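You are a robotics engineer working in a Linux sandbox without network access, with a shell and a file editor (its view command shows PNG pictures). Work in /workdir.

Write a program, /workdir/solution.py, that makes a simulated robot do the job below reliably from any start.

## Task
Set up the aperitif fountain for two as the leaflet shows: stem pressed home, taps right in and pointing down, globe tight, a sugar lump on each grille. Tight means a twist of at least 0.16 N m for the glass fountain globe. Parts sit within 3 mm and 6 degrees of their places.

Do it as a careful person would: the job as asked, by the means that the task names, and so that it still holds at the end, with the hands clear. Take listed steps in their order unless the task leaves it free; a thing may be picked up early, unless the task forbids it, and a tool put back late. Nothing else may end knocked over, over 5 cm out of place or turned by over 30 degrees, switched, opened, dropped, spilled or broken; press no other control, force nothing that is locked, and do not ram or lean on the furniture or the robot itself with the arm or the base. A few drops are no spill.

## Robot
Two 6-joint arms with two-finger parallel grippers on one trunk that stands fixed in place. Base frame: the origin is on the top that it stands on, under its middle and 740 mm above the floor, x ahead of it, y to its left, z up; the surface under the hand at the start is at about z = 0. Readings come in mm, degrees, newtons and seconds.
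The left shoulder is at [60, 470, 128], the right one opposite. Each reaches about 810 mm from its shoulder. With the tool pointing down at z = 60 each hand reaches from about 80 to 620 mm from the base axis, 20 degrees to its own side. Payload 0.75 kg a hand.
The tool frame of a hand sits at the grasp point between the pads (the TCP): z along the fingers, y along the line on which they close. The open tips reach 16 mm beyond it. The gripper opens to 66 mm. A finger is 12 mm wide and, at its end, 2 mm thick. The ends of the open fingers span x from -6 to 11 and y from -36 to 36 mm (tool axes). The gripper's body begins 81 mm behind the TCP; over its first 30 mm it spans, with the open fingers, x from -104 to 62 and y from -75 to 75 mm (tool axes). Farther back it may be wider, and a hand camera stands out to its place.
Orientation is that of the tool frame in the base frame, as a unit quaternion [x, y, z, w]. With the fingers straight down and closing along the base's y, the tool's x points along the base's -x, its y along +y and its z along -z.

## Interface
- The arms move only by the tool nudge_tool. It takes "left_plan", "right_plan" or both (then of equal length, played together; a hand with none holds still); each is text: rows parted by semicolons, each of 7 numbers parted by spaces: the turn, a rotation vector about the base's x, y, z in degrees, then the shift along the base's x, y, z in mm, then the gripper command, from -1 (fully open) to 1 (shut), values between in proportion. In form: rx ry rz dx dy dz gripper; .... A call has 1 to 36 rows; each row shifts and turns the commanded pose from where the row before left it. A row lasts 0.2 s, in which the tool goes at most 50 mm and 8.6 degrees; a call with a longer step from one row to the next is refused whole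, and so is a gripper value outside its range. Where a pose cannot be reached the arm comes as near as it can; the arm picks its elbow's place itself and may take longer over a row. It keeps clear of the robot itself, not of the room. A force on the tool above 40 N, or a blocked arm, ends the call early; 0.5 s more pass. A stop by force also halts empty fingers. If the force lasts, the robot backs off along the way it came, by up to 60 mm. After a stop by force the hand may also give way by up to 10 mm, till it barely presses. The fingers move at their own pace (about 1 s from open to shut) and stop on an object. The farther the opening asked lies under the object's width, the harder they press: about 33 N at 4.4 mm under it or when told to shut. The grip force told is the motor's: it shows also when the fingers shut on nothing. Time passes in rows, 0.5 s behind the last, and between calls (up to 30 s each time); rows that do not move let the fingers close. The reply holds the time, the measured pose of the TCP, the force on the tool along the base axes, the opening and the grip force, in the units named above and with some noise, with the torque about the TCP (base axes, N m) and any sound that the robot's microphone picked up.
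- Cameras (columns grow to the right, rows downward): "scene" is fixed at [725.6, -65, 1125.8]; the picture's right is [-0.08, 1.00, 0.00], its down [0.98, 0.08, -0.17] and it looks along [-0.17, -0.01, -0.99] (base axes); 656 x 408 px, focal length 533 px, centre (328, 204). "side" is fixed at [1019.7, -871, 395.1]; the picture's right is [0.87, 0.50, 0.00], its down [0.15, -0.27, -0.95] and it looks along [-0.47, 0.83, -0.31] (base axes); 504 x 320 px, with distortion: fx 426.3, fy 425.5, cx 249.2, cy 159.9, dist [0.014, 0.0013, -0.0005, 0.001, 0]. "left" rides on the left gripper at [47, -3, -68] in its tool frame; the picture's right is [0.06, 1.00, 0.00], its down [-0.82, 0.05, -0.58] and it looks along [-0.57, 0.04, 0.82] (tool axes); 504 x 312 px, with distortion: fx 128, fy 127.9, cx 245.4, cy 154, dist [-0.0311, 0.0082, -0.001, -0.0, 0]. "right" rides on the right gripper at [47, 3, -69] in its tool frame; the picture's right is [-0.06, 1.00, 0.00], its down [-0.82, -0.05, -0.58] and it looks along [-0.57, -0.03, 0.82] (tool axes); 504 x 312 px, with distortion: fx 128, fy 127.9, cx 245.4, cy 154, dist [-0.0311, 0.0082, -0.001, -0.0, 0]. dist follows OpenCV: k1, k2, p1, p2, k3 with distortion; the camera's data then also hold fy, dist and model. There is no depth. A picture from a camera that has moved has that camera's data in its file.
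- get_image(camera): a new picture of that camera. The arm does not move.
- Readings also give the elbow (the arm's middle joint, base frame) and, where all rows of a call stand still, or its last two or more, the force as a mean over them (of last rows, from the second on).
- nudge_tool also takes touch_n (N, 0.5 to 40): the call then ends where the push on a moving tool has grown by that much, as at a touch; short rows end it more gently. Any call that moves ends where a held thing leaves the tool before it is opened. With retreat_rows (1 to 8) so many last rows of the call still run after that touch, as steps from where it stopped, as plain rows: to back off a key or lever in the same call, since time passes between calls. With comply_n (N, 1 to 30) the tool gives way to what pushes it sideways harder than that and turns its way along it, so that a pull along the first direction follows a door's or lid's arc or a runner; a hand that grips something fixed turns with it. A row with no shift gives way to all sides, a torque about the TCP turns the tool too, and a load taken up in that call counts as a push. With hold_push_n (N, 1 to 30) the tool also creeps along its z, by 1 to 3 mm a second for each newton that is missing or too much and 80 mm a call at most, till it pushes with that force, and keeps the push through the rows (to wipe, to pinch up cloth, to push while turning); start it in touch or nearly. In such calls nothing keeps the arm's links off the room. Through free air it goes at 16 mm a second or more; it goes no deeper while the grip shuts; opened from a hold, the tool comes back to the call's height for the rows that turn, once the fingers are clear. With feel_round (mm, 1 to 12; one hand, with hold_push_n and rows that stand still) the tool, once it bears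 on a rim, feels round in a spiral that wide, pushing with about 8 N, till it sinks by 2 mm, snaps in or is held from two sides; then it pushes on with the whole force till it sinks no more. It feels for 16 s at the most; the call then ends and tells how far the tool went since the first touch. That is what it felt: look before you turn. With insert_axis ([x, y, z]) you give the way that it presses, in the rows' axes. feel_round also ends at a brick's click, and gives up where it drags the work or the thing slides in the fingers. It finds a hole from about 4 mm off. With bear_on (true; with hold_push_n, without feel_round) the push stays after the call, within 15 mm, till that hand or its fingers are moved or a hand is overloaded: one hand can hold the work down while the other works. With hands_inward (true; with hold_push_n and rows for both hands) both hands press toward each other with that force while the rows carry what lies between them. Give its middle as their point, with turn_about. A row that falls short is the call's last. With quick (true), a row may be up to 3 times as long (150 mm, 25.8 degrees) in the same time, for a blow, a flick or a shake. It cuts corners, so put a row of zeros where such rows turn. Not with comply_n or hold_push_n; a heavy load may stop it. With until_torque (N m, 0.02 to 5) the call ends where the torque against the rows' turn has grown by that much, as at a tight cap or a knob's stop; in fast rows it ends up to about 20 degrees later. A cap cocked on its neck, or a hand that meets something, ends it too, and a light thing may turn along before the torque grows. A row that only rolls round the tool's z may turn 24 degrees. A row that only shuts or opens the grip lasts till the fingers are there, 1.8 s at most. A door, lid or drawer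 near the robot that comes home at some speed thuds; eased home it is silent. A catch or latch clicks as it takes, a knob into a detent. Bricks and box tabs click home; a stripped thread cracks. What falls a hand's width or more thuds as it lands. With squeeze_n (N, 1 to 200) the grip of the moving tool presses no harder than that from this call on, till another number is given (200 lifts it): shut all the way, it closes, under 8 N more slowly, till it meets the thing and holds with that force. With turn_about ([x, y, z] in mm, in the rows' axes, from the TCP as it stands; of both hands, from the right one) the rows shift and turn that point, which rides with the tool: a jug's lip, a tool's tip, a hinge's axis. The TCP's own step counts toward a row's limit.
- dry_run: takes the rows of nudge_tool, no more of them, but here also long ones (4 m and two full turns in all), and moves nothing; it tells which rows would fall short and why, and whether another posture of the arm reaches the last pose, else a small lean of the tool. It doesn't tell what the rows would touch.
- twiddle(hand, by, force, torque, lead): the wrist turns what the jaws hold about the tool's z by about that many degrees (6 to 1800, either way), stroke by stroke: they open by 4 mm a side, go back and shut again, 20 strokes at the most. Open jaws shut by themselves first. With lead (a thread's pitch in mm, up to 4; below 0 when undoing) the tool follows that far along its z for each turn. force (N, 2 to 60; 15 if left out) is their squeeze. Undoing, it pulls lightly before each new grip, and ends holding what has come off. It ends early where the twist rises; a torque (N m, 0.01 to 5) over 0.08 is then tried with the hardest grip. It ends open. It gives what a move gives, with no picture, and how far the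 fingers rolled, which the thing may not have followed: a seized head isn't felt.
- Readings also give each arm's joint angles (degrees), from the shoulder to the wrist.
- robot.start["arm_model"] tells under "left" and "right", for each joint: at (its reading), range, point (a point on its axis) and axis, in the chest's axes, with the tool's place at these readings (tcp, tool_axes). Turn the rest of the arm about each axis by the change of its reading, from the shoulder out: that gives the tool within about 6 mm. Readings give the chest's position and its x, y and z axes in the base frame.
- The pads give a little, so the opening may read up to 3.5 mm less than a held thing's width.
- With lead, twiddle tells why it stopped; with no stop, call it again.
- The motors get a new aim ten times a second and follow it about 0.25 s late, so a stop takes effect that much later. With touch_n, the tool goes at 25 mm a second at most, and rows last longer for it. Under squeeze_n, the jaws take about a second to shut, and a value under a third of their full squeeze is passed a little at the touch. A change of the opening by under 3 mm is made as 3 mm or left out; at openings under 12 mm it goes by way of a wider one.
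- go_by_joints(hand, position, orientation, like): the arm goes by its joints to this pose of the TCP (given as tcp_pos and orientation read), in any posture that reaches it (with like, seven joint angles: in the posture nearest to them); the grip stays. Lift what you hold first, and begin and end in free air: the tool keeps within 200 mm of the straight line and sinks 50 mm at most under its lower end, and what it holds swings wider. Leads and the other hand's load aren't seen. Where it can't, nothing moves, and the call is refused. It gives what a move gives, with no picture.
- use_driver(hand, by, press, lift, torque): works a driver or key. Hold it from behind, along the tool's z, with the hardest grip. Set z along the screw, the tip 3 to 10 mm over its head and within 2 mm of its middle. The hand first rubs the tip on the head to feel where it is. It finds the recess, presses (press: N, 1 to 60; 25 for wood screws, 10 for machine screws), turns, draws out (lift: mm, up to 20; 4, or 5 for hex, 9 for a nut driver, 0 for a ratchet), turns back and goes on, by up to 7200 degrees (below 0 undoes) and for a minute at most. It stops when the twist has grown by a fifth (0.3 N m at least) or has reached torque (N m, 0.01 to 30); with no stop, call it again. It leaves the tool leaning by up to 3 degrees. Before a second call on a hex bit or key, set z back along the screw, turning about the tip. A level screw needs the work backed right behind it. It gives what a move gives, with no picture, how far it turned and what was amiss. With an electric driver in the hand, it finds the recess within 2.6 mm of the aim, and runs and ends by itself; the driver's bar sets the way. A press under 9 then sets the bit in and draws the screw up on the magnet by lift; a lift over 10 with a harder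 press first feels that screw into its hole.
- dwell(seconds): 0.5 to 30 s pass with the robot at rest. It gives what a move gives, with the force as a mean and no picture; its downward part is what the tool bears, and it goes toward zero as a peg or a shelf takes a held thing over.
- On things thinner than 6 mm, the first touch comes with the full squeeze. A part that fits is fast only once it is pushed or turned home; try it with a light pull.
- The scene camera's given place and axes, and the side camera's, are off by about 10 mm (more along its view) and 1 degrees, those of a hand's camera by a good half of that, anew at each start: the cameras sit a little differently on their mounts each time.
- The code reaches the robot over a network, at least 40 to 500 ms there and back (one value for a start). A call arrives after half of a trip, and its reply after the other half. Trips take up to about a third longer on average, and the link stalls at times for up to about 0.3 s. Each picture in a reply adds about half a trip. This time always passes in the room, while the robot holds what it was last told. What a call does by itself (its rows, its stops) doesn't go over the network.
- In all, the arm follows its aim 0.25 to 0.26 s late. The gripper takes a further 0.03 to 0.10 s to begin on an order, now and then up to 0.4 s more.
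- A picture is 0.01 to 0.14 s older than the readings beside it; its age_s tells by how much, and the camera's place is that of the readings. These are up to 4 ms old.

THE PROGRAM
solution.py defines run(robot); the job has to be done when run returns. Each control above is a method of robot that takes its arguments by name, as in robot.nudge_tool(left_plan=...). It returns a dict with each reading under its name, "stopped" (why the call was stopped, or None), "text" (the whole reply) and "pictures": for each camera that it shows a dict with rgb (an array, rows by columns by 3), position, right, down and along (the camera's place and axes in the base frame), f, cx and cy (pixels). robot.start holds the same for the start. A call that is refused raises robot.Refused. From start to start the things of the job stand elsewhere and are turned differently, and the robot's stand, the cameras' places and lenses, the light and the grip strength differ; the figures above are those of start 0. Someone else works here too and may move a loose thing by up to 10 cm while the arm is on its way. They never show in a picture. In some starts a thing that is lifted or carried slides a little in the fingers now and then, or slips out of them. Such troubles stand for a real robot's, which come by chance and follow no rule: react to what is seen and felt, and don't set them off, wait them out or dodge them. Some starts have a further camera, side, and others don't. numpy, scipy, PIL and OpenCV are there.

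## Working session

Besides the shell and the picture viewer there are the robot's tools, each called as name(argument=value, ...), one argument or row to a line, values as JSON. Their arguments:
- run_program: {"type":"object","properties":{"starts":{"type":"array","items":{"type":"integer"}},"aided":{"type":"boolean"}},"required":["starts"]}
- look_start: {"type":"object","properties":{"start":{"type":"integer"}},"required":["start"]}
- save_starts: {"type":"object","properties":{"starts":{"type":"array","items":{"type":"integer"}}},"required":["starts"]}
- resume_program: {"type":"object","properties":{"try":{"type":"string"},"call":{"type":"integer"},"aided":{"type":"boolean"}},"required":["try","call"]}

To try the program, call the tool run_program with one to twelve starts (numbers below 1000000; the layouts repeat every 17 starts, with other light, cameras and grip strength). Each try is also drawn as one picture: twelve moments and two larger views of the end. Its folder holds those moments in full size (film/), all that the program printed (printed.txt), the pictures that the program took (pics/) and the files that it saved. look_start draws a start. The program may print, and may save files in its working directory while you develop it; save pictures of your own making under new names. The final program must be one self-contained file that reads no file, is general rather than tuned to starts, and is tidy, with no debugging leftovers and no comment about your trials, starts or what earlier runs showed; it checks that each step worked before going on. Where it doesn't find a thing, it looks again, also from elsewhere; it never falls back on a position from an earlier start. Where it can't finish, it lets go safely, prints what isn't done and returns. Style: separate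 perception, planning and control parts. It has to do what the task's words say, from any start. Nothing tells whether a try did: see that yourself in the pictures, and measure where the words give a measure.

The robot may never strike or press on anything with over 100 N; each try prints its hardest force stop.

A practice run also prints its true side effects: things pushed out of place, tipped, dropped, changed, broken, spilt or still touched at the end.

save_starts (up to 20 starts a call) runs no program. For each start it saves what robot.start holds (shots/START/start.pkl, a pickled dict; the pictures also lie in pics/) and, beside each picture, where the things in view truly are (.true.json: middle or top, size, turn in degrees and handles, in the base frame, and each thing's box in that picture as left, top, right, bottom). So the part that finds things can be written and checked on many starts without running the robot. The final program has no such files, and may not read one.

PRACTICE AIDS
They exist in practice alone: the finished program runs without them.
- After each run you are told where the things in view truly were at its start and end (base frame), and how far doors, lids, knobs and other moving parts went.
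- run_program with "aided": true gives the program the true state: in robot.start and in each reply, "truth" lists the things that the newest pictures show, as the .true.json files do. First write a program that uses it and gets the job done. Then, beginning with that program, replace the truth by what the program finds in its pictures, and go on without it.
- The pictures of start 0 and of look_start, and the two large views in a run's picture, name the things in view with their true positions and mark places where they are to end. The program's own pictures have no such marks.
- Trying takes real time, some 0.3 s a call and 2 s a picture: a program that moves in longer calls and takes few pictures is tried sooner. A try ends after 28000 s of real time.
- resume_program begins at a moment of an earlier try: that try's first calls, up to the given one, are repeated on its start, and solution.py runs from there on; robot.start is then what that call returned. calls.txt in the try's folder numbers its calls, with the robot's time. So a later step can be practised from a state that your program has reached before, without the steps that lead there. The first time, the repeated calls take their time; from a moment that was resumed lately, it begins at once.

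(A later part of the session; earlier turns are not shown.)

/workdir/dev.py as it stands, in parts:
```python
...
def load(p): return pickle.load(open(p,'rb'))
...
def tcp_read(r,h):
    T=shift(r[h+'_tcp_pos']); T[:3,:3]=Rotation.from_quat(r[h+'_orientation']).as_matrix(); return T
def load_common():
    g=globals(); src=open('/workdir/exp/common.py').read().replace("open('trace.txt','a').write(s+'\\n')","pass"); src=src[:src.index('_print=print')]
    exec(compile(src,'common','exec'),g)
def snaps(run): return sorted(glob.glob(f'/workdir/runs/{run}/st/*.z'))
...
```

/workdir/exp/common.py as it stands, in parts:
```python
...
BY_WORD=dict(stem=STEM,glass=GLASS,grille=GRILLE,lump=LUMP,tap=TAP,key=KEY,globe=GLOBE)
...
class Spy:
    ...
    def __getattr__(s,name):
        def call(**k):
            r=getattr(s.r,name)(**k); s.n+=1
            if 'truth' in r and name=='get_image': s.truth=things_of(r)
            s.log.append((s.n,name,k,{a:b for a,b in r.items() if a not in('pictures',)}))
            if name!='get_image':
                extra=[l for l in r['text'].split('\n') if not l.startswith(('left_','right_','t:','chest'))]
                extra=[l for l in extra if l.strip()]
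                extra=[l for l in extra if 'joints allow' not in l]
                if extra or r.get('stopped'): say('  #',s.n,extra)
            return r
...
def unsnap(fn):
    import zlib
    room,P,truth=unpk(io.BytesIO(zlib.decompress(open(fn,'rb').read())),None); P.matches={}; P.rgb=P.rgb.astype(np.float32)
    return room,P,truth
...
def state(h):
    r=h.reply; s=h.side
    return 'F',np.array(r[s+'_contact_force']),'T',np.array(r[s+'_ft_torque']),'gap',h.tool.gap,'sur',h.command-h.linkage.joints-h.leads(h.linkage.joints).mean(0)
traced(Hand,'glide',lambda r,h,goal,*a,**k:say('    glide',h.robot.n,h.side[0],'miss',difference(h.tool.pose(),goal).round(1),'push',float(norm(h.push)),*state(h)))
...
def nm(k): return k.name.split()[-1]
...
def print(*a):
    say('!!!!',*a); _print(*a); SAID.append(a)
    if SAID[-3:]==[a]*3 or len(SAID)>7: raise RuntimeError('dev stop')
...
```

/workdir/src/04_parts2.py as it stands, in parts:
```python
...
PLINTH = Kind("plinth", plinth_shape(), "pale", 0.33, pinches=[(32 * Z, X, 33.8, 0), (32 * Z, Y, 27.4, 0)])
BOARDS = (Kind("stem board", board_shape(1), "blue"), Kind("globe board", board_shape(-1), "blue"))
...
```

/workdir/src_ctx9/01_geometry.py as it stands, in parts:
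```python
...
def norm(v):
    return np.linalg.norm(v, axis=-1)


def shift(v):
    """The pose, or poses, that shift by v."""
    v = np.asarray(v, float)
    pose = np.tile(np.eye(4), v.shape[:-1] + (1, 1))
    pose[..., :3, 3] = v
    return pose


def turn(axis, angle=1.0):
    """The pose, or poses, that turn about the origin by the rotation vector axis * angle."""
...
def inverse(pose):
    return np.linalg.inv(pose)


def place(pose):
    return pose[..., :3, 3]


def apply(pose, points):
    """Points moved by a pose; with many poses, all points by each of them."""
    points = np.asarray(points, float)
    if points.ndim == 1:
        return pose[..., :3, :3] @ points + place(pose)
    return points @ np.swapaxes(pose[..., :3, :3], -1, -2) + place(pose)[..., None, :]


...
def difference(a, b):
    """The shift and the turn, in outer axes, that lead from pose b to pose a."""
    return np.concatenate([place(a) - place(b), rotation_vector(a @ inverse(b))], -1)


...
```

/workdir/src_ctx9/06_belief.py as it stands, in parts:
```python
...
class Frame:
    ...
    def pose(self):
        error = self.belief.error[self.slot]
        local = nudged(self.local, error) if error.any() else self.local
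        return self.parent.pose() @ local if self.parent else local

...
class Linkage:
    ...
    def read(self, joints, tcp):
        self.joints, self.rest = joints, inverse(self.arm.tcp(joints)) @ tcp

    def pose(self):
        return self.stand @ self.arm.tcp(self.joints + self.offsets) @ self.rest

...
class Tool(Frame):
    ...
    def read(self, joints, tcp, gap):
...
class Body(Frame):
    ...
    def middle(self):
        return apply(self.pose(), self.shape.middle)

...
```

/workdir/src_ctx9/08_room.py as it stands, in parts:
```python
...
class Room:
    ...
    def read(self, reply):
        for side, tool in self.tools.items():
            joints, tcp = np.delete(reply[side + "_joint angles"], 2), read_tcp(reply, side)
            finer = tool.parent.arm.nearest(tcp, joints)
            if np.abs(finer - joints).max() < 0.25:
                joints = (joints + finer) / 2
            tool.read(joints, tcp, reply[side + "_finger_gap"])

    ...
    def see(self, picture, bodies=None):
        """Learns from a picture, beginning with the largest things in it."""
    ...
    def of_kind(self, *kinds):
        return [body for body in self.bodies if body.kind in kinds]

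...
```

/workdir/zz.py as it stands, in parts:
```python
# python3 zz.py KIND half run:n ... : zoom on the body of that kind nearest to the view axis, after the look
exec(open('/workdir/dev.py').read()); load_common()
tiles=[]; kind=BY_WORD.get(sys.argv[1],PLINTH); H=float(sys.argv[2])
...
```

```bash
cd /workdir && export OMP_NUM_THREADS=1 && cat > lg.py <<'E'
# python3 lg.py RUN side first last : readings
exec(open('/workdir/dev.py').read())
L=load('/workdir/runs/%s/log.pkl'%sys.argv[1].replace('.','_start')); h=sys.argv[2]; a,b=int(sys.argv[3]),int(sys.argv[4]); T0=None
for n,name,k,r in L:
    if a<=n<=b:
        if name=='get_image':
            tt=r.get('truth',[]); tt=tt if isinstance(tt,list) else tt['things']
            print(n,'img',k['camera'],[(t['centre'],t['yaw'],t['tilt']) for t in tt if len(sys.argv)>5 and t['name'].endswith(sys.argv[5]) and 'size' in t]); continue
        T=tcp_read(r,h); T0=T if T0 is None else T0
        print(n,name[:5],[x for x in k if x.endswith('plan')],'t %.1f'%r['t'],difference(T,T0).round(1),'gap',r[h+'_finger_gap'],'F',r[h+'_contact_force'],r.get('heard',''),r['stopped'] or '')
E
python3 lg.py 027.0 left 371 389 lump; python3 lg.py 027.3 left 295 313 lump; ONE=460 python3 zz.py lump 45 027.0:370 027.0:371 027.0:383 027.0:384 027.0:387 027.0:389
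```

```text
371 img right [([602.0, -355.0, 14.0], 125.0, 0), ([433.0, -26.0, 123.0], -20.0, 3)]
372 nudge ['left_plan'] t 833.0 [ 0.  0.  0.  0.  0. -0.] gap 17.5 F [1.8, -4.6, -1.1]  
373 nudge ['left_plan'] t 835.0 [1.5 2.  4.6 0.3 0.2 0.2] gap 17.5 F [1.0, -1.4, 0.3]  
374 nudge ['left_plan'] t 836.7 [ 1.7  2.   2.1 -0.   0.   0.1] gap 17.5 F [3.6, -6.1, -0.2]  
375 nudge ['left_plan'] t 838.1 [ 1.5  1.9  0.6 -0.3 -0.   0.1] gap 17.5 F [4.3, -6.7, -0.4]  
376 nudge ['left_plan'] t 839.2 [ 1.7  2.4 -2.5 -0.3 -0.   0.2] gap 17.5 F [-1.4, 3.2, -0.1]  
377 nudge ['left_plan'] t 840.3 [ 2.1  2.4 -4.  -0.4 -0.1  0.3] gap 17.5 F [0.3, -0.3, 2.2]  
378 nudge ['left_plan'] t 841.5 [ 2.1  2.2 -5.2 -0.3 -0.2  0.4] gap 17.5 F [0.6, -0.9, 2.5]  
379 nudge ['left_plan'] t 842.8 [ 2.5  1.7 -5.3 -0.3 -0.3  0.2] gap 17.5 F [0.3, -0.2, 4.4]  
380 nudge ['left_plan'] t 843.9 [ 2.5  1.5 -5.1 -0.4 -0.4  0.4] gap 17.5 F [1.3, -1.9, 0.2]  
381 nudge ['left_plan'] t 845.0 [ 2.6  1.3 -5.  -0.6 -0.5  0.3] gap 26.2 F [0.8, -1.7, 0.4]  
382 nudge ['left_plan'] t 847.4 [-17.4  10.   25.1  -0.6  -0.7   0.3] gap 26.2 F [3.5, -5.5, -0.5]  
383 img left [([602.0, -355.0, 14.0], 125.0, 0), ([436.0, -24.0, 110.0], -21.0, 0)]
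384 img right [([602.0, -355.0, 14.0], 125.0, 0), ([436.0, -24.0, 110.0], -21.0, 0)]
385 nudge ['left_plan'] t 857.4 [  -6.7    5.7   38.2 -102.6   48.9  114.2] gap 26.2 F [2.5, -5.9, -0.4]  
386 nudge ['left_plan'] t 859.1 [  -8.    10.1   29.8 -107.7   53.   123.2] gap 26.2 F [0.4, -1.9, 0.2]  
387 img left [([602.0, -355.0, 14.0], 125.0, 0), ([436.0, -24.0, 110.0], -21.0, 0)]
388 nudge ['right_plan'] t 861.6 [  -8.1   10.2   30.3 -107.7   53.   123.2] gap 26.2 F [1.1, -0.4, -1.2]  
389 img right [([602.0, -355.0, 14.0], 125.0, 0), ([436.0, -24.0, 110.0], -21.0, 0)]
295 img right [([595.0, -369.0, 14.0], 131.0, 0), ([384.0, 47.0, 119.0], 158.0, 2)]
296 nudge ['left_plan'] t 644.2 [ 0.  0.  0. -0. -0. -0.] gap 17.5 F [0.2, -0.7, -0.3]  
297 nudge ['left_plan'] t 645.9 [ 0.5 -2.3  4.1 -0.4 -0.3  0.1] gap 17.5 F [0.2, 0.6, -0.4]  
298 nudge ['left_plan'] t 647.5 [-1.2 -2.   1.5 -0.3 -0.2 -0. ] gap 17.5 F [0.7, 0.1, 0.7]  
299 nudge ['left_plan'] t 648.6 [-0.6 -2.1  1.6 -0.2 -0.4 -0. ] gap 17.5 F [-0.4, 0.7, 1.6]  
300 nudge ['left_plan'] t 649.7 [-0.8 -1.9 -0.4 -0.  -0.2 -0. ] gap 17.5 F [-1.5, 1.7, 1.1]  
301 nudge ['left_plan'] t 650.8 [-0.9 -1.8 -3.1  0.1 -0.1 -0.1] gap 17.5 F [-0.5, -2.1, 1.5]  
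302 nudge ['left_plan'] t 652.0 [-0.3 -2.8 -4.1 -0.3 -0.3  0.4] gap 17.5 F [3.5, -4.8, 1.3]  
303 nudge ['left_plan'] t 653.3 [-0.6 -2.4 -6.1 -0.3 -0.3 -0. ] gap 17.6 F [2.9, -3.9, 3.3]  
304 nudge ['left_plan'] t 654.4 [ 0.  -3.1 -6.3 -0.5 -0.4 -0. ] gap 17.5 F [1.0, -1.7, 8.4]  
305 nudge ['left_plan'] t 655.6 [-0.1 -2.6 -6.3 -0.4 -0.3 -0. ] gap 17.5 F [1.6, -2.0, 0.7]  
306 nudge ['left_plan'] t 656.7 [ 0.1 -3.  -6.3 -0.5 -0.4 -0.2] gap 26.5 F [1.1, -1.7, 0.9]  
307 nudge ['left_plan'] t 658.8 [-5.1  0.1 29.1 -0.2 -0.3  0.2] gap 26.5 F [0.1, -0.1, -2.3]  
308 img left [([595.0, -369.0, 14.0], 131.0, 0), ([384.0, 46.0, 110.0], 158.0, 0)]
309 img right [([595.0, -369.0, 14.0], 131.0, 0), ([384.0, 46.0, 110.0], 158.0, 0)]
310 nudge ['left_plan'] t 668.5 [ -9.4   0.7  29.1 -80.8  28.7 153.2] gap 26.5 F [2.0, -3.0, 1.2]  
311 img left [([595.0, -369.0, 14.0], 131.0, 0), ([384.0, 46.0, 110.0], 158.0, 0)]
312 nudge ['right_plan'] t 674.1 [-10.1   1.2  28.2 -80.8  28.5 153.2] gap 26.5 F [0.6, -1.9, -0.5]  
313 img right [([595.0, -369.0, 14.0], 131.0, 0), ([384.0, 46.0, 110.0], 158.0, 0)]
```

View /workdir/v/a.jpg

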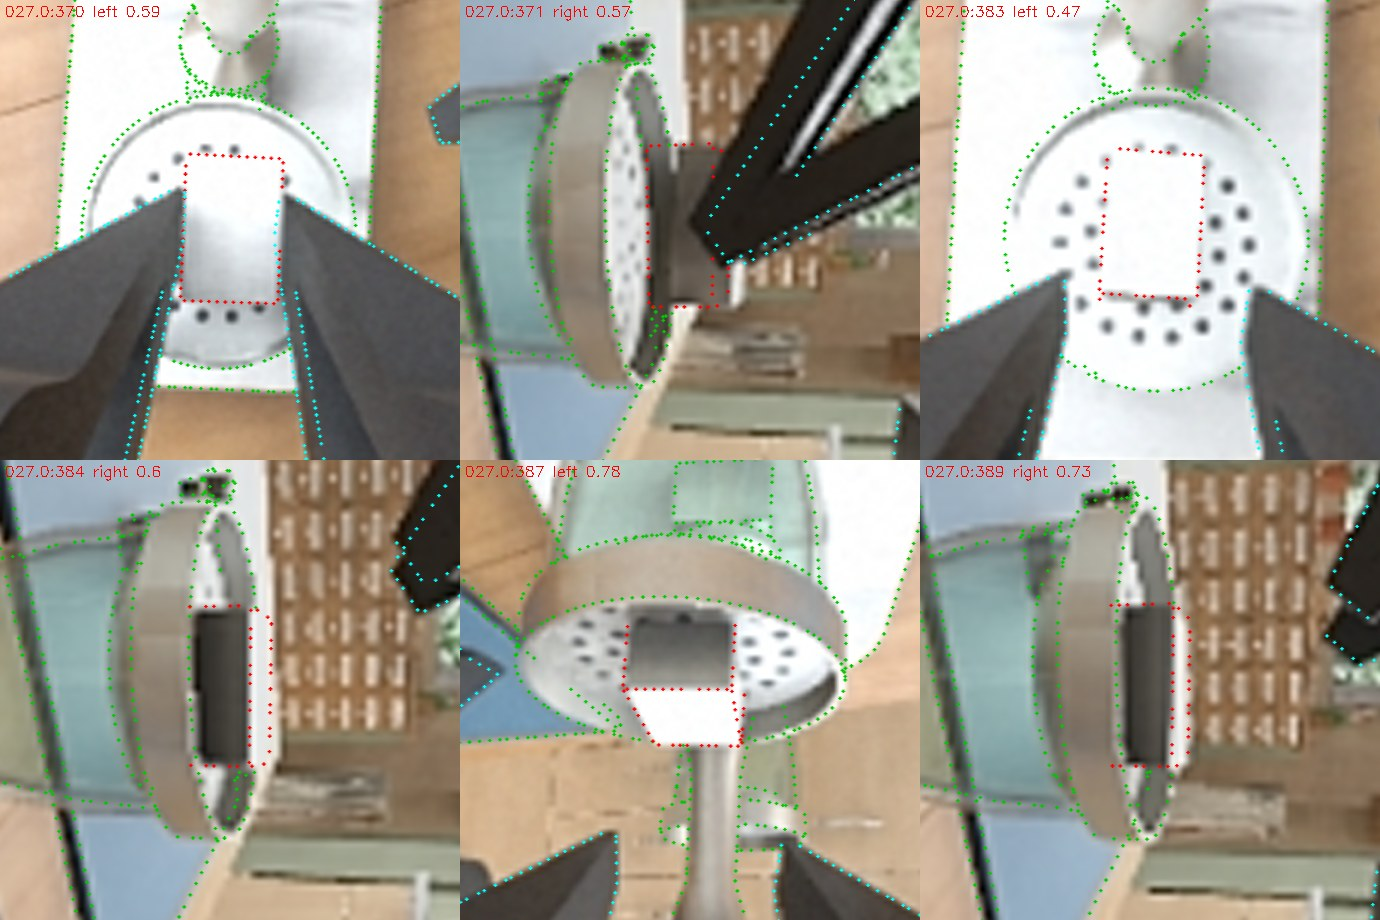

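```bash
cd /workdir && export OMP_NUM_THREADS=1 && cat > rl.py <<'E'
# python3 rl.py RUN kind first last : believed vs true offset from the nearest seat, look by look
exec(open('/workdir/dev.py').read()); load_common()
run=sys.argv[1].replace('.','_start'); kind=BY_WORD[sys.argv[2]]; a,b=int(sys.argv[3]),int(sys.argv[4]); PT=None
def cen(T,w,p):
    c=[t for t in T if 'size' in t and not t['name'].startswith('board') and t['name'].endswith(w)]
    return min(c,key=lambda t:norm(t['centre']-p)) if c else None
for f in snaps(run):
    n=int(f.split('/')[-1][:4])
    if not a<=n<=b: continue
    room,P,T=unsnap(f); pl=room.of_kind(PLINTH)[0]
    part=next((x for x in room.of_kind(kind) if x.parent in room.tools.values()),None) or min(room.of_kind(kind),key=lambda x:norm(x.middle()-place(P.pose)))
    def rl(x): return apply(inverse(pl.pose()),x.middle())
    r0=rl(part); room.see(P); r1=rl(part)
    PT=cen(T,'plinth',pl.middle()) or PT; t=cen(T,sys.argv[2],part.middle()); s=''
    if PT and t and norm(t['centre']-part.middle())<30:
        F=shift(np.array(PT['centre'])*[1,1,0])@turn(Z,PT['yaw']); s='true %s err %s'%(apply(inverse(F),np.array(t['centre'])).round(1),(r1-apply(inverse(F),np.array(t['centre']))).round(1))
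    print(n,P.camera[0],'held' if part.parent in room.tools.values() else '',r0.round(1),'->',r1.round(1),s,' '.join('%s:%.2f'%(nm(x.kind)[:3],x.match) for x in room.bodies if x.match and x.kind not in BOARDS and norm(x.middle()-pl.middle())<200))
E
python3 rl.py 027.0 lump 360 441;  python3 rl.py 027.3 lump 285 381; python3 rl.py 027.4 lump 238 304; cat src/06_belief.py
```

```text
362 l held [-138.1  351.3   57. ] -> [-138.8  351.2   57.6] true [-136.5  351.5   56. ] err [-2.3 -0.3  1.6] 
365 l held [-67.7   3.3 133.5] -> [-66.6   3.1 134.9] true [-67.2   3.2 133. ] err [ 0.5 -0.2  1.9] pli:0.76 gri:0.70 gri:0.49 ste:0.52 lum:0.47
368 l held [-69.6  -0.6 125.3] -> [-69.7  -0.4 125.4] true [-70.2  -0.  123. ] err [ 0.6 -0.4  2.4] pli:0.76 gri:0.75 gri:0.46 ste:0.48 lum:0.44
369 r held [-69.7  -0.4 125.4] -> [-70.   -0.6 119.5] true [-70.2  -0.  123. ] err [ 0.2 -0.6 -3.5] pli:0.63 gri:0.64 gri:0.69 ste:0.71 gla:0.58 gla:0.67 lum:0.51
370 l held [-70.   -0.7 119.6] -> [-70.3  -1.  120.1] true [-70.2  -0.  123. ] err [-0.  -0.9 -2.9] pli:0.76 gri:0.75 gri:0.47 ste:0.47 lum:0.59
371 r held [-70.3  -1.  120.1] -> [-70.3  -0.9 119.5] true [-70.2  -0.  123. ] err [-0.1 -0.9 -3.5] pli:0.63 gri:0.64 gri:0.73 ste:0.67 gla:0.57 gla:0.62 lum:0.57
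383 l  [-70.   0. 110.] -> [-68.3   2.3 110. ] true [-68.1   2.9 110. ] err [-0.2 -0.5 -0. ] pli:0.76 gri:0.62 gri:0.46 ste:0.53 gla:0.49 lum:0.47
384 r  [-68.3   2.3 110. ] -> [-68.1   2.4 110.3] true [-68.1   2.9 110. ] err [ 0.  -0.5  0.3] pli:0.64 gri:0.66 gri:0.70 ste:0.67 gla:0.66 gla:0.68 lum:0.60
387 l  [-68.1   2.4 110.3] -> [-68.    2.  110.3] true [-68.1   2.9 110. ] err [ 0.1 -0.9  0.3] pli:0.65 gri:0.35 gri:0.49 ste:0.56 gla:0.47 gla:0.42 lum:0.78
389 r  [-68.    2.  110.3] -> [-68.    2.  110.3] true [-68.1   2.9 110. ] err [ 0.1 -0.9  0.3] pli:0.64 gri:0.63 gri:0.56 ste:0.72 gla:0.66 gla:0.65 lum:0.73
393 l  [-68.    2.  110.3] -> [-68.    2.4 110.1] true [-68.1   2.9 110. ] err [ 0.1 -0.4  0.1] pli:0.73 gri:0.54 gri:0.45 ste:0.61 gla:0.16 lum:0.46
395 l  [-68.    2.4 110.1] -> [-68.    2.4 110.1] true [-68.1   2.9 110. ] err [ 0.1 -0.4  0.1] pli:0.76 gri:0.69 gri:0.35 ste:0.53 gla:0.11 lum:0.40
402 s  [-68.    2.4 110.1] -> [-68.    2.4 110.1] true [-68.1   2.9 110. ] err [ 0.1 -0.4  0.1] pli:0.80 gri:0.73 gri:0.63 ste:0.58
405 l  [-68.    2.4 110.1] -> [-67.9   2.6 110.2] true [-68.1   2.9 110. ] err [ 0.2 -0.3  0.2] pli:0.73 gri:0.64 gri:0.46 ste:0.60 gla:0.22 lum:0.49
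407 l  [-67.9   2.6 110.2] -> [-67.7   2.5 108.9] true [-68.1   2.9 110. ] err [ 0.4 -0.4 -1.1] pli:0.78 gri:0.68 gri:0.38 ste:0.56 gla:0.10 lum:0.48
413 l held [-66.    5.8 118.5] -> [-67.7   5.5 118.5] true [-67.2   6.4 120. ] err [-0.4 -0.8 -1.5] pli:0.74 gri:0.62 gri:0.45 ste:0.50 gla:0.09 lum:0.53
415 l held [-68.8   2.  131.8] -> [-68.6   2.2 132.5] true [-68.1   2.9 133. ] err [-0.5 -0.7 -0.5] pli:0.76 gri:0.70 gri:0.41 ste:0.59 lum:0.59
418 l held [-69.4   0.  125.1] -> [-70.2  -0.2 125.4] true [-69.3   0.3 125. ] err [-0.9 -0.5  0.4] pli:0.74 gri:0.69 gri:0.43 ste:0.55 lum:0.52
419 r held [-70.2  -0.2 125.4] -> [-69.4  -0.3 123.5] true [-69.3   0.3 125. ] err [-0.1 -0.6 -1.5] pli:0.65 gri:0.64 gri:0.74 ste:0.75 gla:0.66 gla:0.69 lum:0.63
422 l held [-68.7   2.4 118.7] -> [-69.    2.2 119. ] true [-68.1   2.9 120. ] err [-0.9 -0.6 -1. ] pli:0.76 gri:0.61 gri:0.43 ste:0.50 gla:0.08 lum:0.51
423 r held [-69.    2.2 119. ] -> [-68.5   2.2 118.3] true [-68.1   2.9 121. ] err [-0.4 -0.7 -2.7] pli:0.63 gri:0.67 gri:0.69 ste:0.73 gla:0.60 gla:0.65 lum:0.65
435 l  [-70.  -0. 110.] -> [-70.  -0. 110.] true [-68.4   3.8 110. ] err [-1.6 -3.8  0. ] pli:0.73 gri:0.70 gri:0.39 ste:0.54 gla:0.29 lum:0.24
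436 r  [-70.  -0. 110.] -> [-68.3   1.9 110.4] true [-68.4   3.8 110. ] err [ 0.1 -1.9  0.4] pli:0.61 gri:0.62 gri:0.66 ste:0.71 gla:0.62 gla:0.65 lum:0.48
439 l  [-68.3   1.9 110.4] -> [-68.5   3.3 110. ] true [-68.4   3.8 110. ] err [-0.1 -0.5 -0. ] pli:0.65 gri:0.45 gri:0.54 ste:0.51 gla:0.42 gla:0.39 lum:0.82
441 r  [-68.5   3.3 110. ] -> [-68.5   3.3 110. ] true [-68.4   3.8 110. ] err [-0.1 -0.5  0. ] pli:0.62 gri:0.62 gri:0.63 ste:0.69 gla:0.67 gla:0.60 lum:0.77
287 l held [-71.1  -4.9 133.7] -> [-70.2  -5.  133.6] true [-70.3  -5.9 132. ] err [0.  0.9 1.6] pli:0.82 gri:0.48 ste:0.53 lum:0.55
290 l held [-69.8  -1.1 124.7] -> [-69.6  -0.9 124.9] true [-67.8  -1.6 124. ] err [-1.8  0.7  0.9] pli:0.79 gri:0.52 ste:0.50 lum:0.57
291 r held [-69.6  -0.9 124.9] -> [-69.6  -0.8 124.9] true [-67.8  -1.6 124. ] err [-1.8  0.8  0.9] pli:0.70 gri:0.59 ste:0.53 gla:0.59
294 l held [-69.8  -2.5 117.8] -> [-69.4  -2.8 117.4] true [-68.3  -2.9 119. ] err [-1.1  0.1 -1.6] pli:0.73 gri:0.49 ste:0.62 lum:0.75
295 r held [-69.4  -2.8 117.4] -> [-69.4  -2.8 117.4] true [-68.3  -2.9 119. ] err [-1.1  0.1 -1.6] pli:0.69 gri:0.64 ste:0.53 gla:0.56
308 l  [-70.  -0. 110.] -> [-69.1  -3.4 110. ] true [-67.9  -3.8 110. ] err [-1.2  0.4 -0. ] pli:0.77 gri:0.49 ste:0.61 lum:0.86
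309 r  [-69.1  -3.4 110. ] -> [-69.1  -3.4 110. ] true [-67.9  -3.8 110. ] err [-1.2  0.5 -0. ] pli:0.69 gri:0.66 ste:0.54 gla:0.48 lum:0.76
311 l  [-69.1  -3.4 110. ] -> [-68.8  -3.4 110.4] true [-67.9  -3.8 110. ] err [-0.9  0.5  0.4] pli:0.65 gri:0.49 gri:0.32 ste:0.45 gla:0.39 gla:0.26 lum:0.78
313 r  [-68.8  -3.4 110.4] -> [-68.8  -3.3 110.4] true [-67.9  -3.8 110. ] err [-0.9  0.5  0.4] pli:0.62 gri:0.58 gri:0.48 ste:0.61 gla:0.49 gla:0.50 lum:0.71
316 l  [-68.8  -3.3 110.4] -> [-68.8  -3.2 110.2] true [-67.9  -3.8 110. ] err [-0.9  0.6  0.2] pli:0.67 gri:0.50 gri:0.65 ste:0.60 gla:0.39 gla:0.00 lum:0.59
318 l  [-68.8  -3.2 110.2] -> [-68.8  -3.8 110. ] true [-67.9  -3.8 110. ] err [-0.9  0.  -0. ] pli:0.65 gri:0.57 gri:0.59 ste:0.63 gla:0.43 lum:0.58
323 l held [-69.1  -2.4 120.6] -> [-69.3  -2.5 119.9] true [-69.6  -2.4 121. ] err [ 0.3 -0.1 -1.1] pli:0.66 gri:0.46 gri:0.47 ste:0.60 gla:0.55 lum:0.61
325 l held [-71.1  -2.3 130.3] -> [-71.   -2.5 129.8] true [-71.8  -2.2 131. ] err [ 0.8 -0.3 -1.2] pli:0.67 gri:0.49 gri:0.67 ste:0.61 gla:0.49 gla:0.00 lum:0.65
328 l held [-70.   -0.  124.8] -> [-70.1  -0.3 124.4] true [-70.4  -0.5 126. ] err [ 0.3  0.2 -1.6] pli:0.65 gri:0.48 gri:0.58 ste:0.60 gla:0.56 gla:0.00 lum:0.66
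329 r held [-70.1  -0.3 124.4] -> [-70.1  -0.3 124.4] true [-70.4  -0.5 126. ] err [ 0.3  0.2 -1.6] pli:0.67 gri:0.50 gri:0.70 ste:0.59 gla:0.48
331 l held [-70.1  -0.2 119.9] -> [-69.9  -0.5 120.2] true [-70.4  -0.5 121. ] err [ 0.5  0.  -0.8] pli:0.61 gri:0.51 gri:0.59 ste:0.59 gla:0.57 gla:0.01 lum:0.69
332 r held [-69.9  -0.5 120.2] -> [-69.9  -0.5 120.2] true [-70.4  -0.5 121. ] err [ 0.5  0.  -0.8] pli:0.68 gri:0.49 gri:0.70 ste:0.64 gla:0.54
343 l  [-70.  -0. 110.] -> [-70.9   1.2 110. ] true [-70.8   0.4 110. ] err [-0.1  0.8 -0. ] pli:0.69 gri:0.40 gri:0.77 ste:0.65 gla:0.54 gla:0.01 lum:0.61
344 r  [-70.9   1.2 110. ] -> [-71.1   1.1 109.9] true [-70.8   0.4 110. ] err [-0.3  0.8 -0.1] pli:0.68 gri:0.48 gri:0.71 ste:0.61 gla:0.54 lum:0.75
347 r  [ 287.8 -303.5   13.5] -> [ 287.7 -303.    13.5] true [ 288.5 -303.4   14. ] err [-0.8  0.4 -0.5] pli:0.58 ste:0.58
349 r  [ 287.7 -303.    13.5] -> [ 287.7 -303.    13.6] true [ 288.5 -303.4   14. ] err [-0.7  0.4 -0.4] pli:0.58 ste:0.55
356 r held [ 286.5 -303.1   56.6] -> [ 286.4 -303.3   56.7] true [ 288.1 -302.5   57. ] err [-1.7 -0.8 -0.3] pli:0.57 gri:0.57 ste:0.63
358 r held [ 68.9  -0.2 132.8] -> [ 69.7  -0.3 131.5] true [ 69.9  -0.8 132. ] err [-0.2  0.5 -0.5] pli:0.57 gri:0.57 gri:0.65 ste:0.59 gla:0.20 gla:0.21 lum:0.83 lum:0.71
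361 r held [ 70.6  -0.6 122. ] -> [ 70.8  -0.5 122. ] true [ 71.2  -1.3 122. ] err [-0.3  0.8  0. ] pli:0.61 gri:0.61 gri:0.52 ste:0.66 gla:0.29 gla:0.29 lum:0.65 lum:0.66
362 l held [ 70.8  -0.5 122. ] -> [ 70.9  -1.9 122.3] true [ 71.2  -1.3 122. ] err [-0.3 -0.6  0.3] pli:0.53 gri:0.40 ste:0.47 gla:0.29 gla:0.15 lum:0.80
366 r held [ 69.2  -1.5 118.6] -> [ 69.6  -0.8 118.4] true [ 69.9  -0.8 118. ] err [-0.3 -0.   0.4] pli:0.64 gri:0.55 gri:0.52 ste:0.63 gla:0.29 gla:0.29 lum:0.79 lum:0.63
367 l held [ 69.6  -0.8 118.4] -> [ 69.5  -1.1 118.4] true [ 69.9  -0.8 118. ] err [-0.3 -0.4  0.4] pli:0.50 gri:0.46 ste:0.47 gla:0.14 gla:0.01 lum:0.78
380 l  [-71.3   1.2 109.9] -> [-71.3   1.2 109.9] true [-70.8   0.4 110. ] err [-0.5  0.9 -0.1] pli:0.52 gri:0.41 ste:0.44 gla:0.27 gla:0.02 lum:0.85
381 r  [ 68.   -1.6 110. ] -> [ 67.9  -1.  110.3] true [ 68.   -1.5 110. ] err [-0.1  0.5  0.3] pli:0.64 gri:0.56 gri:0.60 ste:0.58 gla:0.50 gla:0.24 lum:0.77 lum:0.58
241 r held [-71.8   1.6 131.2] -> [-71.5   1.8 130.6] true [-70.5   2.2 130. ] err [-1.  -0.5  0.6] pli:0.85 gri:0.60 ste:0.51 lum:0.65
244 r held [-71.   -0.9 126.7] -> [-70.3  -0.9 127. ] true [-69.3  -0.3 128. ] err [-1.  -0.5 -1. ] pli:0.82 gri:0.56 ste:0.54 lum:0.78
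245 l held [-70.3  -0.9 127. ] -> [-70.1  -1.  127.9] true [-69.3  -0.3 128. ] err [-0.8 -0.7 -0.1] pli:0.62 gri:0.50 gri:0.64 ste:0.40 gla:0.57 gla:0.35 lum:0.51
250 r held [-71.8   1.1 118.1] -> [-71.8   1.  117.8] true [-70.8   1.3 118. ] err [-1.  -0.3 -0.2] pli:0.80 gri:0.58 ste:0.49 lum:0.71
251 l held [-71.8   1.  117.8] -> [-71.8   0.9 118.1] true [-70.8   1.3 118. ] err [-1.  -0.4  0.1] pli:0.64 gri:0.51 gri:0.65 ste:0.39 gla:0.57 gla:0.38 lum:0.55
261 l  [-70.   0. 110.] -> [-72.    0.8 109.9] true [-70.5   2.2 110. ] err [-1.5 -1.5 -0.1] pli:0.63 gri:0.54 gri:0.62 ste:0.41 gla:0.55 gla:0.35 lum:0.81
262 r  [-72.    0.8 109.9] -> [-72.    1.4 110.2] true [-70.5   2.2 110. ] err [-1.5 -0.8  0.2] pli:0.81 gri:0.70 ste:0.49 lum:0.60
264 l  [-72.    1.4 110.2] -> [-71.9   1.4 110.1] true [-70.5   2.2 110. ] err [-1.4 -0.9  0.1] pli:0.63 gri:0.48 gri:0.55 ste:0.57 gla:0.62 gla:0.43 lum:0.63
268 l  [279.5 354.7  13.5] -> [279.9 355.5  14.1] true [281.7 352.9  14. ] err [-1.8  2.6  0.1] 
270 l  [279.9 355.5  14.1] -> [280.4 355.6  14. ] true [281.7 352.9  14. ] err [-1.3  2.7 -0. ] 
277 l held [281.8 357.3  57.7] -> [280.8 356.7  57. ] true [282.  353.9  56. ] err [-1.3  2.8  1. ] 
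279 l held [ 66.9  -2.4 131.1] -> [ 65.9  -3.3 129.7] true [ 68.   -0.3 129. ] err [-2.1 -3.1  0.7] pli:0.39 gri:0.55 gri:0.22 ste:0.49 gla:0.26 gla:0.52 lum:0.77 lum:0.82
282 l held [ 71.    0.1 123.4] -> [ 71.2   0.3 123.1] true [ 72.5   3.4 122. ] err [-1.4 -3.1  1.1] pli:0.38 gri:0.52 gri:0.27 ste:0.43 gla:0.22 gla:0.38 lum:0.78 lum:0.84
283 r held [ 71.2   0.3 123.1] -> [ 71.2   1.1 123.3] true [ 72.5   3.4 123. ] err [-1.3 -2.3  0.3] pli:0.57 gri:0.67 ste:0.44 gla:0.39 gla:0.03 lum:0.50
289 l held [ 68.    0.4 118.8] -> [ 69.    0.8 117.9] true [ 70.    2.2 118. ] err [-1.  -1.4 -0.1] pli:0.66 gri:0.54 gri:0.56 ste:0.47 gla:0.21 gla:0.33 lum:0.78 lum:0.82
290 r held [ 69.    0.8 117.9] -> [ 68.9   1.4 118. ] true [ 70.    2.2 118. ] err [-1.1 -0.8  0. ] pli:0.56 gri:0.63 ste:0.50 gla:0.36 gla:0.09 lum:0.50
303 l  [ 70.   0. 110.] -> [ 68.5   0.4 109.8] true [ 68.7   1.6 110. ] err [-0.2 -1.3 -0.2] pli:0.68 gri:0.59 gri:0.54 ste:0.59 gla:0.35 gla:0.28 lum:0.68 lum:0.84
304 r  [ 68.5   0.4 109.8] -> [ 68.4   0.8 109.9] true [ 68.7   1.6 110. ] err [-0.3 -0.8 -0.1] pli:0.55 gri:0.60 ste:0.44 gla:0.36 gla:0.07 lum:0.74


class Belief:
    """The joint uncertainty of everything that is estimated: an extended Kalman filter."""

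    SIZE = 180

    def __init__(self):
        self.error = np.zeros(self.SIZE)
        self.covariance = np.zeros((self.SIZE, self.SIZE))
        self.members = []

    def claim(self, member, sigma):
        first = self.members[-1].slot.stop if self.members else 0
        self.members.append(member)
        member.slot = slice(first, first + len(sigma))
        self.forget(member.slot, np.diag(np.square(sigma)))

    def forget(self, slot, covariance):
        self.covariance[slot], self.covariance[:, slot] = 0, 0
        self.covariance[slot, slot] = covariance

    def propose(self, link, information, pull):
        """Tries the error that best explains a measured motion; link takes errors to that motion."""
        cross = self.covariance @ link.T
        gain = np.linalg.inv(np.eye(len(link)) + information @ link @ cross)
        self.error = cross @ gain @ (pull + information @ link @ self.error)

    def accept(self, link, information):
        cross = self.covariance @ link.T
        self.covariance -= cross @ np.linalg.solve(np.eye(len(link)) + information @ link @ cross, information) @ cross.T
        self.covariance = (self.covariance + self.covariance.T) / 2
        for member in self.members:
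            member.absorb(self.error[member.slot])
        self.discard()

    def discard(self):
        self.error = np.zeros(self.SIZE)


class Frame:
    """A pose that is estimated, relative to a parent or to the room."""

    def __init__(self, belief, local, sigma, parent=None):
        self.belief, self.local, self.parent = belief, local, parent
        belief.claim(self, sigma)

    def absorb(self, error):
        self.local = nudged(self.local, error) if error.any() else self.local

    def pose(self):
        error = self.belief.error[self.slot]
        local = nudged(self.local, error) if error.any() else self.local
        return self.parent.pose() @ local if self.parent else local

    def motion(self):
        """The motion of space with which it moves for each error of the belief, as columns."""
        if not self.parent:
            columns, outer = np.zeros((6, self.belief.SIZE)), np.eye(4)
        else:
            columns, outer = self.parent.motion(), self.parent.pose()
        columns[:, self.slot] += carried(outer) @ twists(self.local)
        return columns

    def _spread(self, sigma, axes):
        """The covariance of steps of that size in some axes, which are given in the room."""
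        if axes is None:
            return np.diag(np.square(sigma))
        inner = inverse(self.parent.pose()) @ axes if self.parent else axes
        steps = np.linalg.solve(twists(self.local), carried(inner) @ twists(np.eye(4))) * sigma
        return steps @ steps.T

    def reset(self, parent, pose, sigma, axes=None):
        """Puts it at a pose in the room, from now on carried by that parent."""
        self.parent = parent
        self.local = inverse(parent.pose()) @ pose if parent else pose
        self.belief.forget(self.slot, self._spread(sigma, axes))

    def loosen(self, sigma, axes=None):
        self.belief.covariance[self.slot, self.slot] += self._spread(sigma, axes)

    def doubt(self, other, point):
        """How uncertain the place of a point on it is, seen from another frame."""
        link = self.motion() - other.motion()
        link = link[:3] + np.cross(link[3:].T, point).T
        return np.sqrt(np.trace(link @ self.belief.covariance @ link.T))


class Linkage:
    """The true place of an arm's end: each joint is read with an offset, and the arm stands shifted."""

    def __init__(self, belief, arm):
        self.belief, self.arm = belief, arm
        self.values = np.zeros(9)
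        self.joints, self.rest = np.zeros(6), np.eye(4)
        belief.claim(self, [0.7, 0.7, 0.7, 3, 3, 3, 9, 9, 5])

    @property
    def offsets(self):
        return (self.values + self.belief.error[self.slot])[:6]

    @property
    def stand(self):
        return shift((self.values + self.belief.error[self.slot])[6:])

    def absorb(self, error):
        self.values = self.values + error

    def read(self, joints, tcp):
        self.joints, self.rest = joints, inverse(self.arm.tcp(joints)) @ tcp

    def pose(self):
        return self.stand @ self.arm.tcp(self.joints + self.offsets) @ self.rest

    def motion(self):
        columns = np.zeros((6, self.belief.SIZE))
        columns[:, self.slot] = np.hstack([carried(self.stand) @ self.arm.joint_twists(self.joints + self.offsets),
                                           np.eye(6)[:, :3]])
        return columns


class Tool(Frame):
    """The true TCP. It wanders a little about the end of its linkage as the arm moves."""

    WANDER = np.array([0.9, 0.9, 0.9, 0.2, 0.2, 0.2])
    OPEN = 66.0

    def __init__(self, belief, arm):
        super().__init__(belief, np.eye(4), self.WANDER, Linkage(belief, arm))
        self.gap = self.OPEN

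    def read(self, joints, tcp, gap):
        kept = np.exp(-np.abs(joints - self.parent.joints).sum() / 60)
        self.local = nudged(np.eye(4), kept * difference(self.local, np.eye(4)))
        self.belief.covariance[self.slot] *= kept
        self.belief.covariance[:, self.slot] *= kept
        self.loosen(self.WANDER * np.sqrt(1 - kept ** 2))
        self.parent.read(joints, tcp)
        self.gap = gap

    def fingers(self):
        return [(shape, self.pose() @ shift(Y * side * self.gap / 2)) for side, shape in FINGERS.items()]


class Body(Frame):
    """A thing in the room."""

    def __init__(self, belief, kind, pose, sigma):
        super().__init__(belief, pose, sigma)
        self.kind, self.shape = kind, kind.shape
        self.known = True       # false while it has to be looked for
        self.match = None       # the share of its edges that the last picture showed where expected
        self.inspected = False  # whether it has been seen from close by since it was last moved

    def middle(self):
        return apply(self.pose(), self.shape.middle)

    def seen(self):
        return (self.match or 0) > self.kind.least_match


def cross_entropy(score, size, spreads, count=300):
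    """The best point of a score over standard normal variables, sought with ever sharper responses."""
    random = np.random.default_rng(0)
    mean, covariance = np.zeros(size), np.eye(size) * 1.5
    for spread in spreads:
        samples = random.multivariate_normal(mean, covariance, count)
        samples[0] = mean
        elite = samples[np.argsort(-score(samples, spread))[:count // 12]]
        mean, covariance = elite.mean(0), np.cov(elite.T) * 1.3 + np.eye(size) * 2e-4
    return mean


def sight(body, camera, picture, blockers):
    """Fits a body's edges in a picture and lets the belief learn from it if they match.

    Gives the share of the edges that match, or None if too little of the body is in view.
    """
    belief = body.belief
    picture.pose = camera.pose()
    edges = Edges(picture, body.shape, body.pose(), blockers)
    if edges.count < 14:
        return None
    link = body.motion() - camera.motion()
    values, vectors = np.linalg.eigh(link @ belief.covariance @ link.T)
    root = vectors * np.sqrt(np.maximum(values, 1e-14))
    blur = np.sqrt(np.mean(np.square(edges.rows(body.pose()) @ root).sum(1)))
    if blur > 1.6:
        centre = shift(body.middle())
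        steps = np.linalg.solve(twists(centre), root)
        thinned = slice(None, None, 1 + edges.count // 120)
        points, normals = apply(inverse(centre) @ body.pose(), edges.local[thinned]), edges.normals[thinned]

        def score(samples, spread):
            pixels = picture.pixels(apply(inverse(picture.pose) @ nudged(centre, samples @ steps.T), points))
            return edges.layer.respond(pixels, normals, spread).mean(1) - 0.003 * np.square(samples).sum(1)

        best = cross_entropy(score, 6, [s for s in (6, 6, 4, 4, 2, 2, 1, 1) if s < 1.3 * blur])
        belief.error = belief.covariance @ link.T @ np.linalg.lstsq(root.T, best, rcond=None)[0]
    for reach, width in ((5, 2.2), (3, 1.2), (2, 0.8))[int(blur < 0.8):]:
        picture.pose = camera.pose()
        edges = Edges(picture, body.shape, body.pose(), blockers)
        if edges.count < 10:
            belief.discard()
            return None
        edges.search(reach)
        for _ in range(2):
            information, pull = edges.information(body.pose(), width)
            belief.propose(link, information, pull)
            picture.pose = camera.pose()
    match = edges.match(body.pose())
    surprise = norm(np.linalg.lstsq(root, link @ belief.error, rcond=None)[0])
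    if match > body.kind.least_match and surprise < 6.5:
        belief.accept(link, information)
    else:
        belief.discard()
        match = min(match, body.kind.least_match)
    picture.pose = camera.pose()
    return match
```

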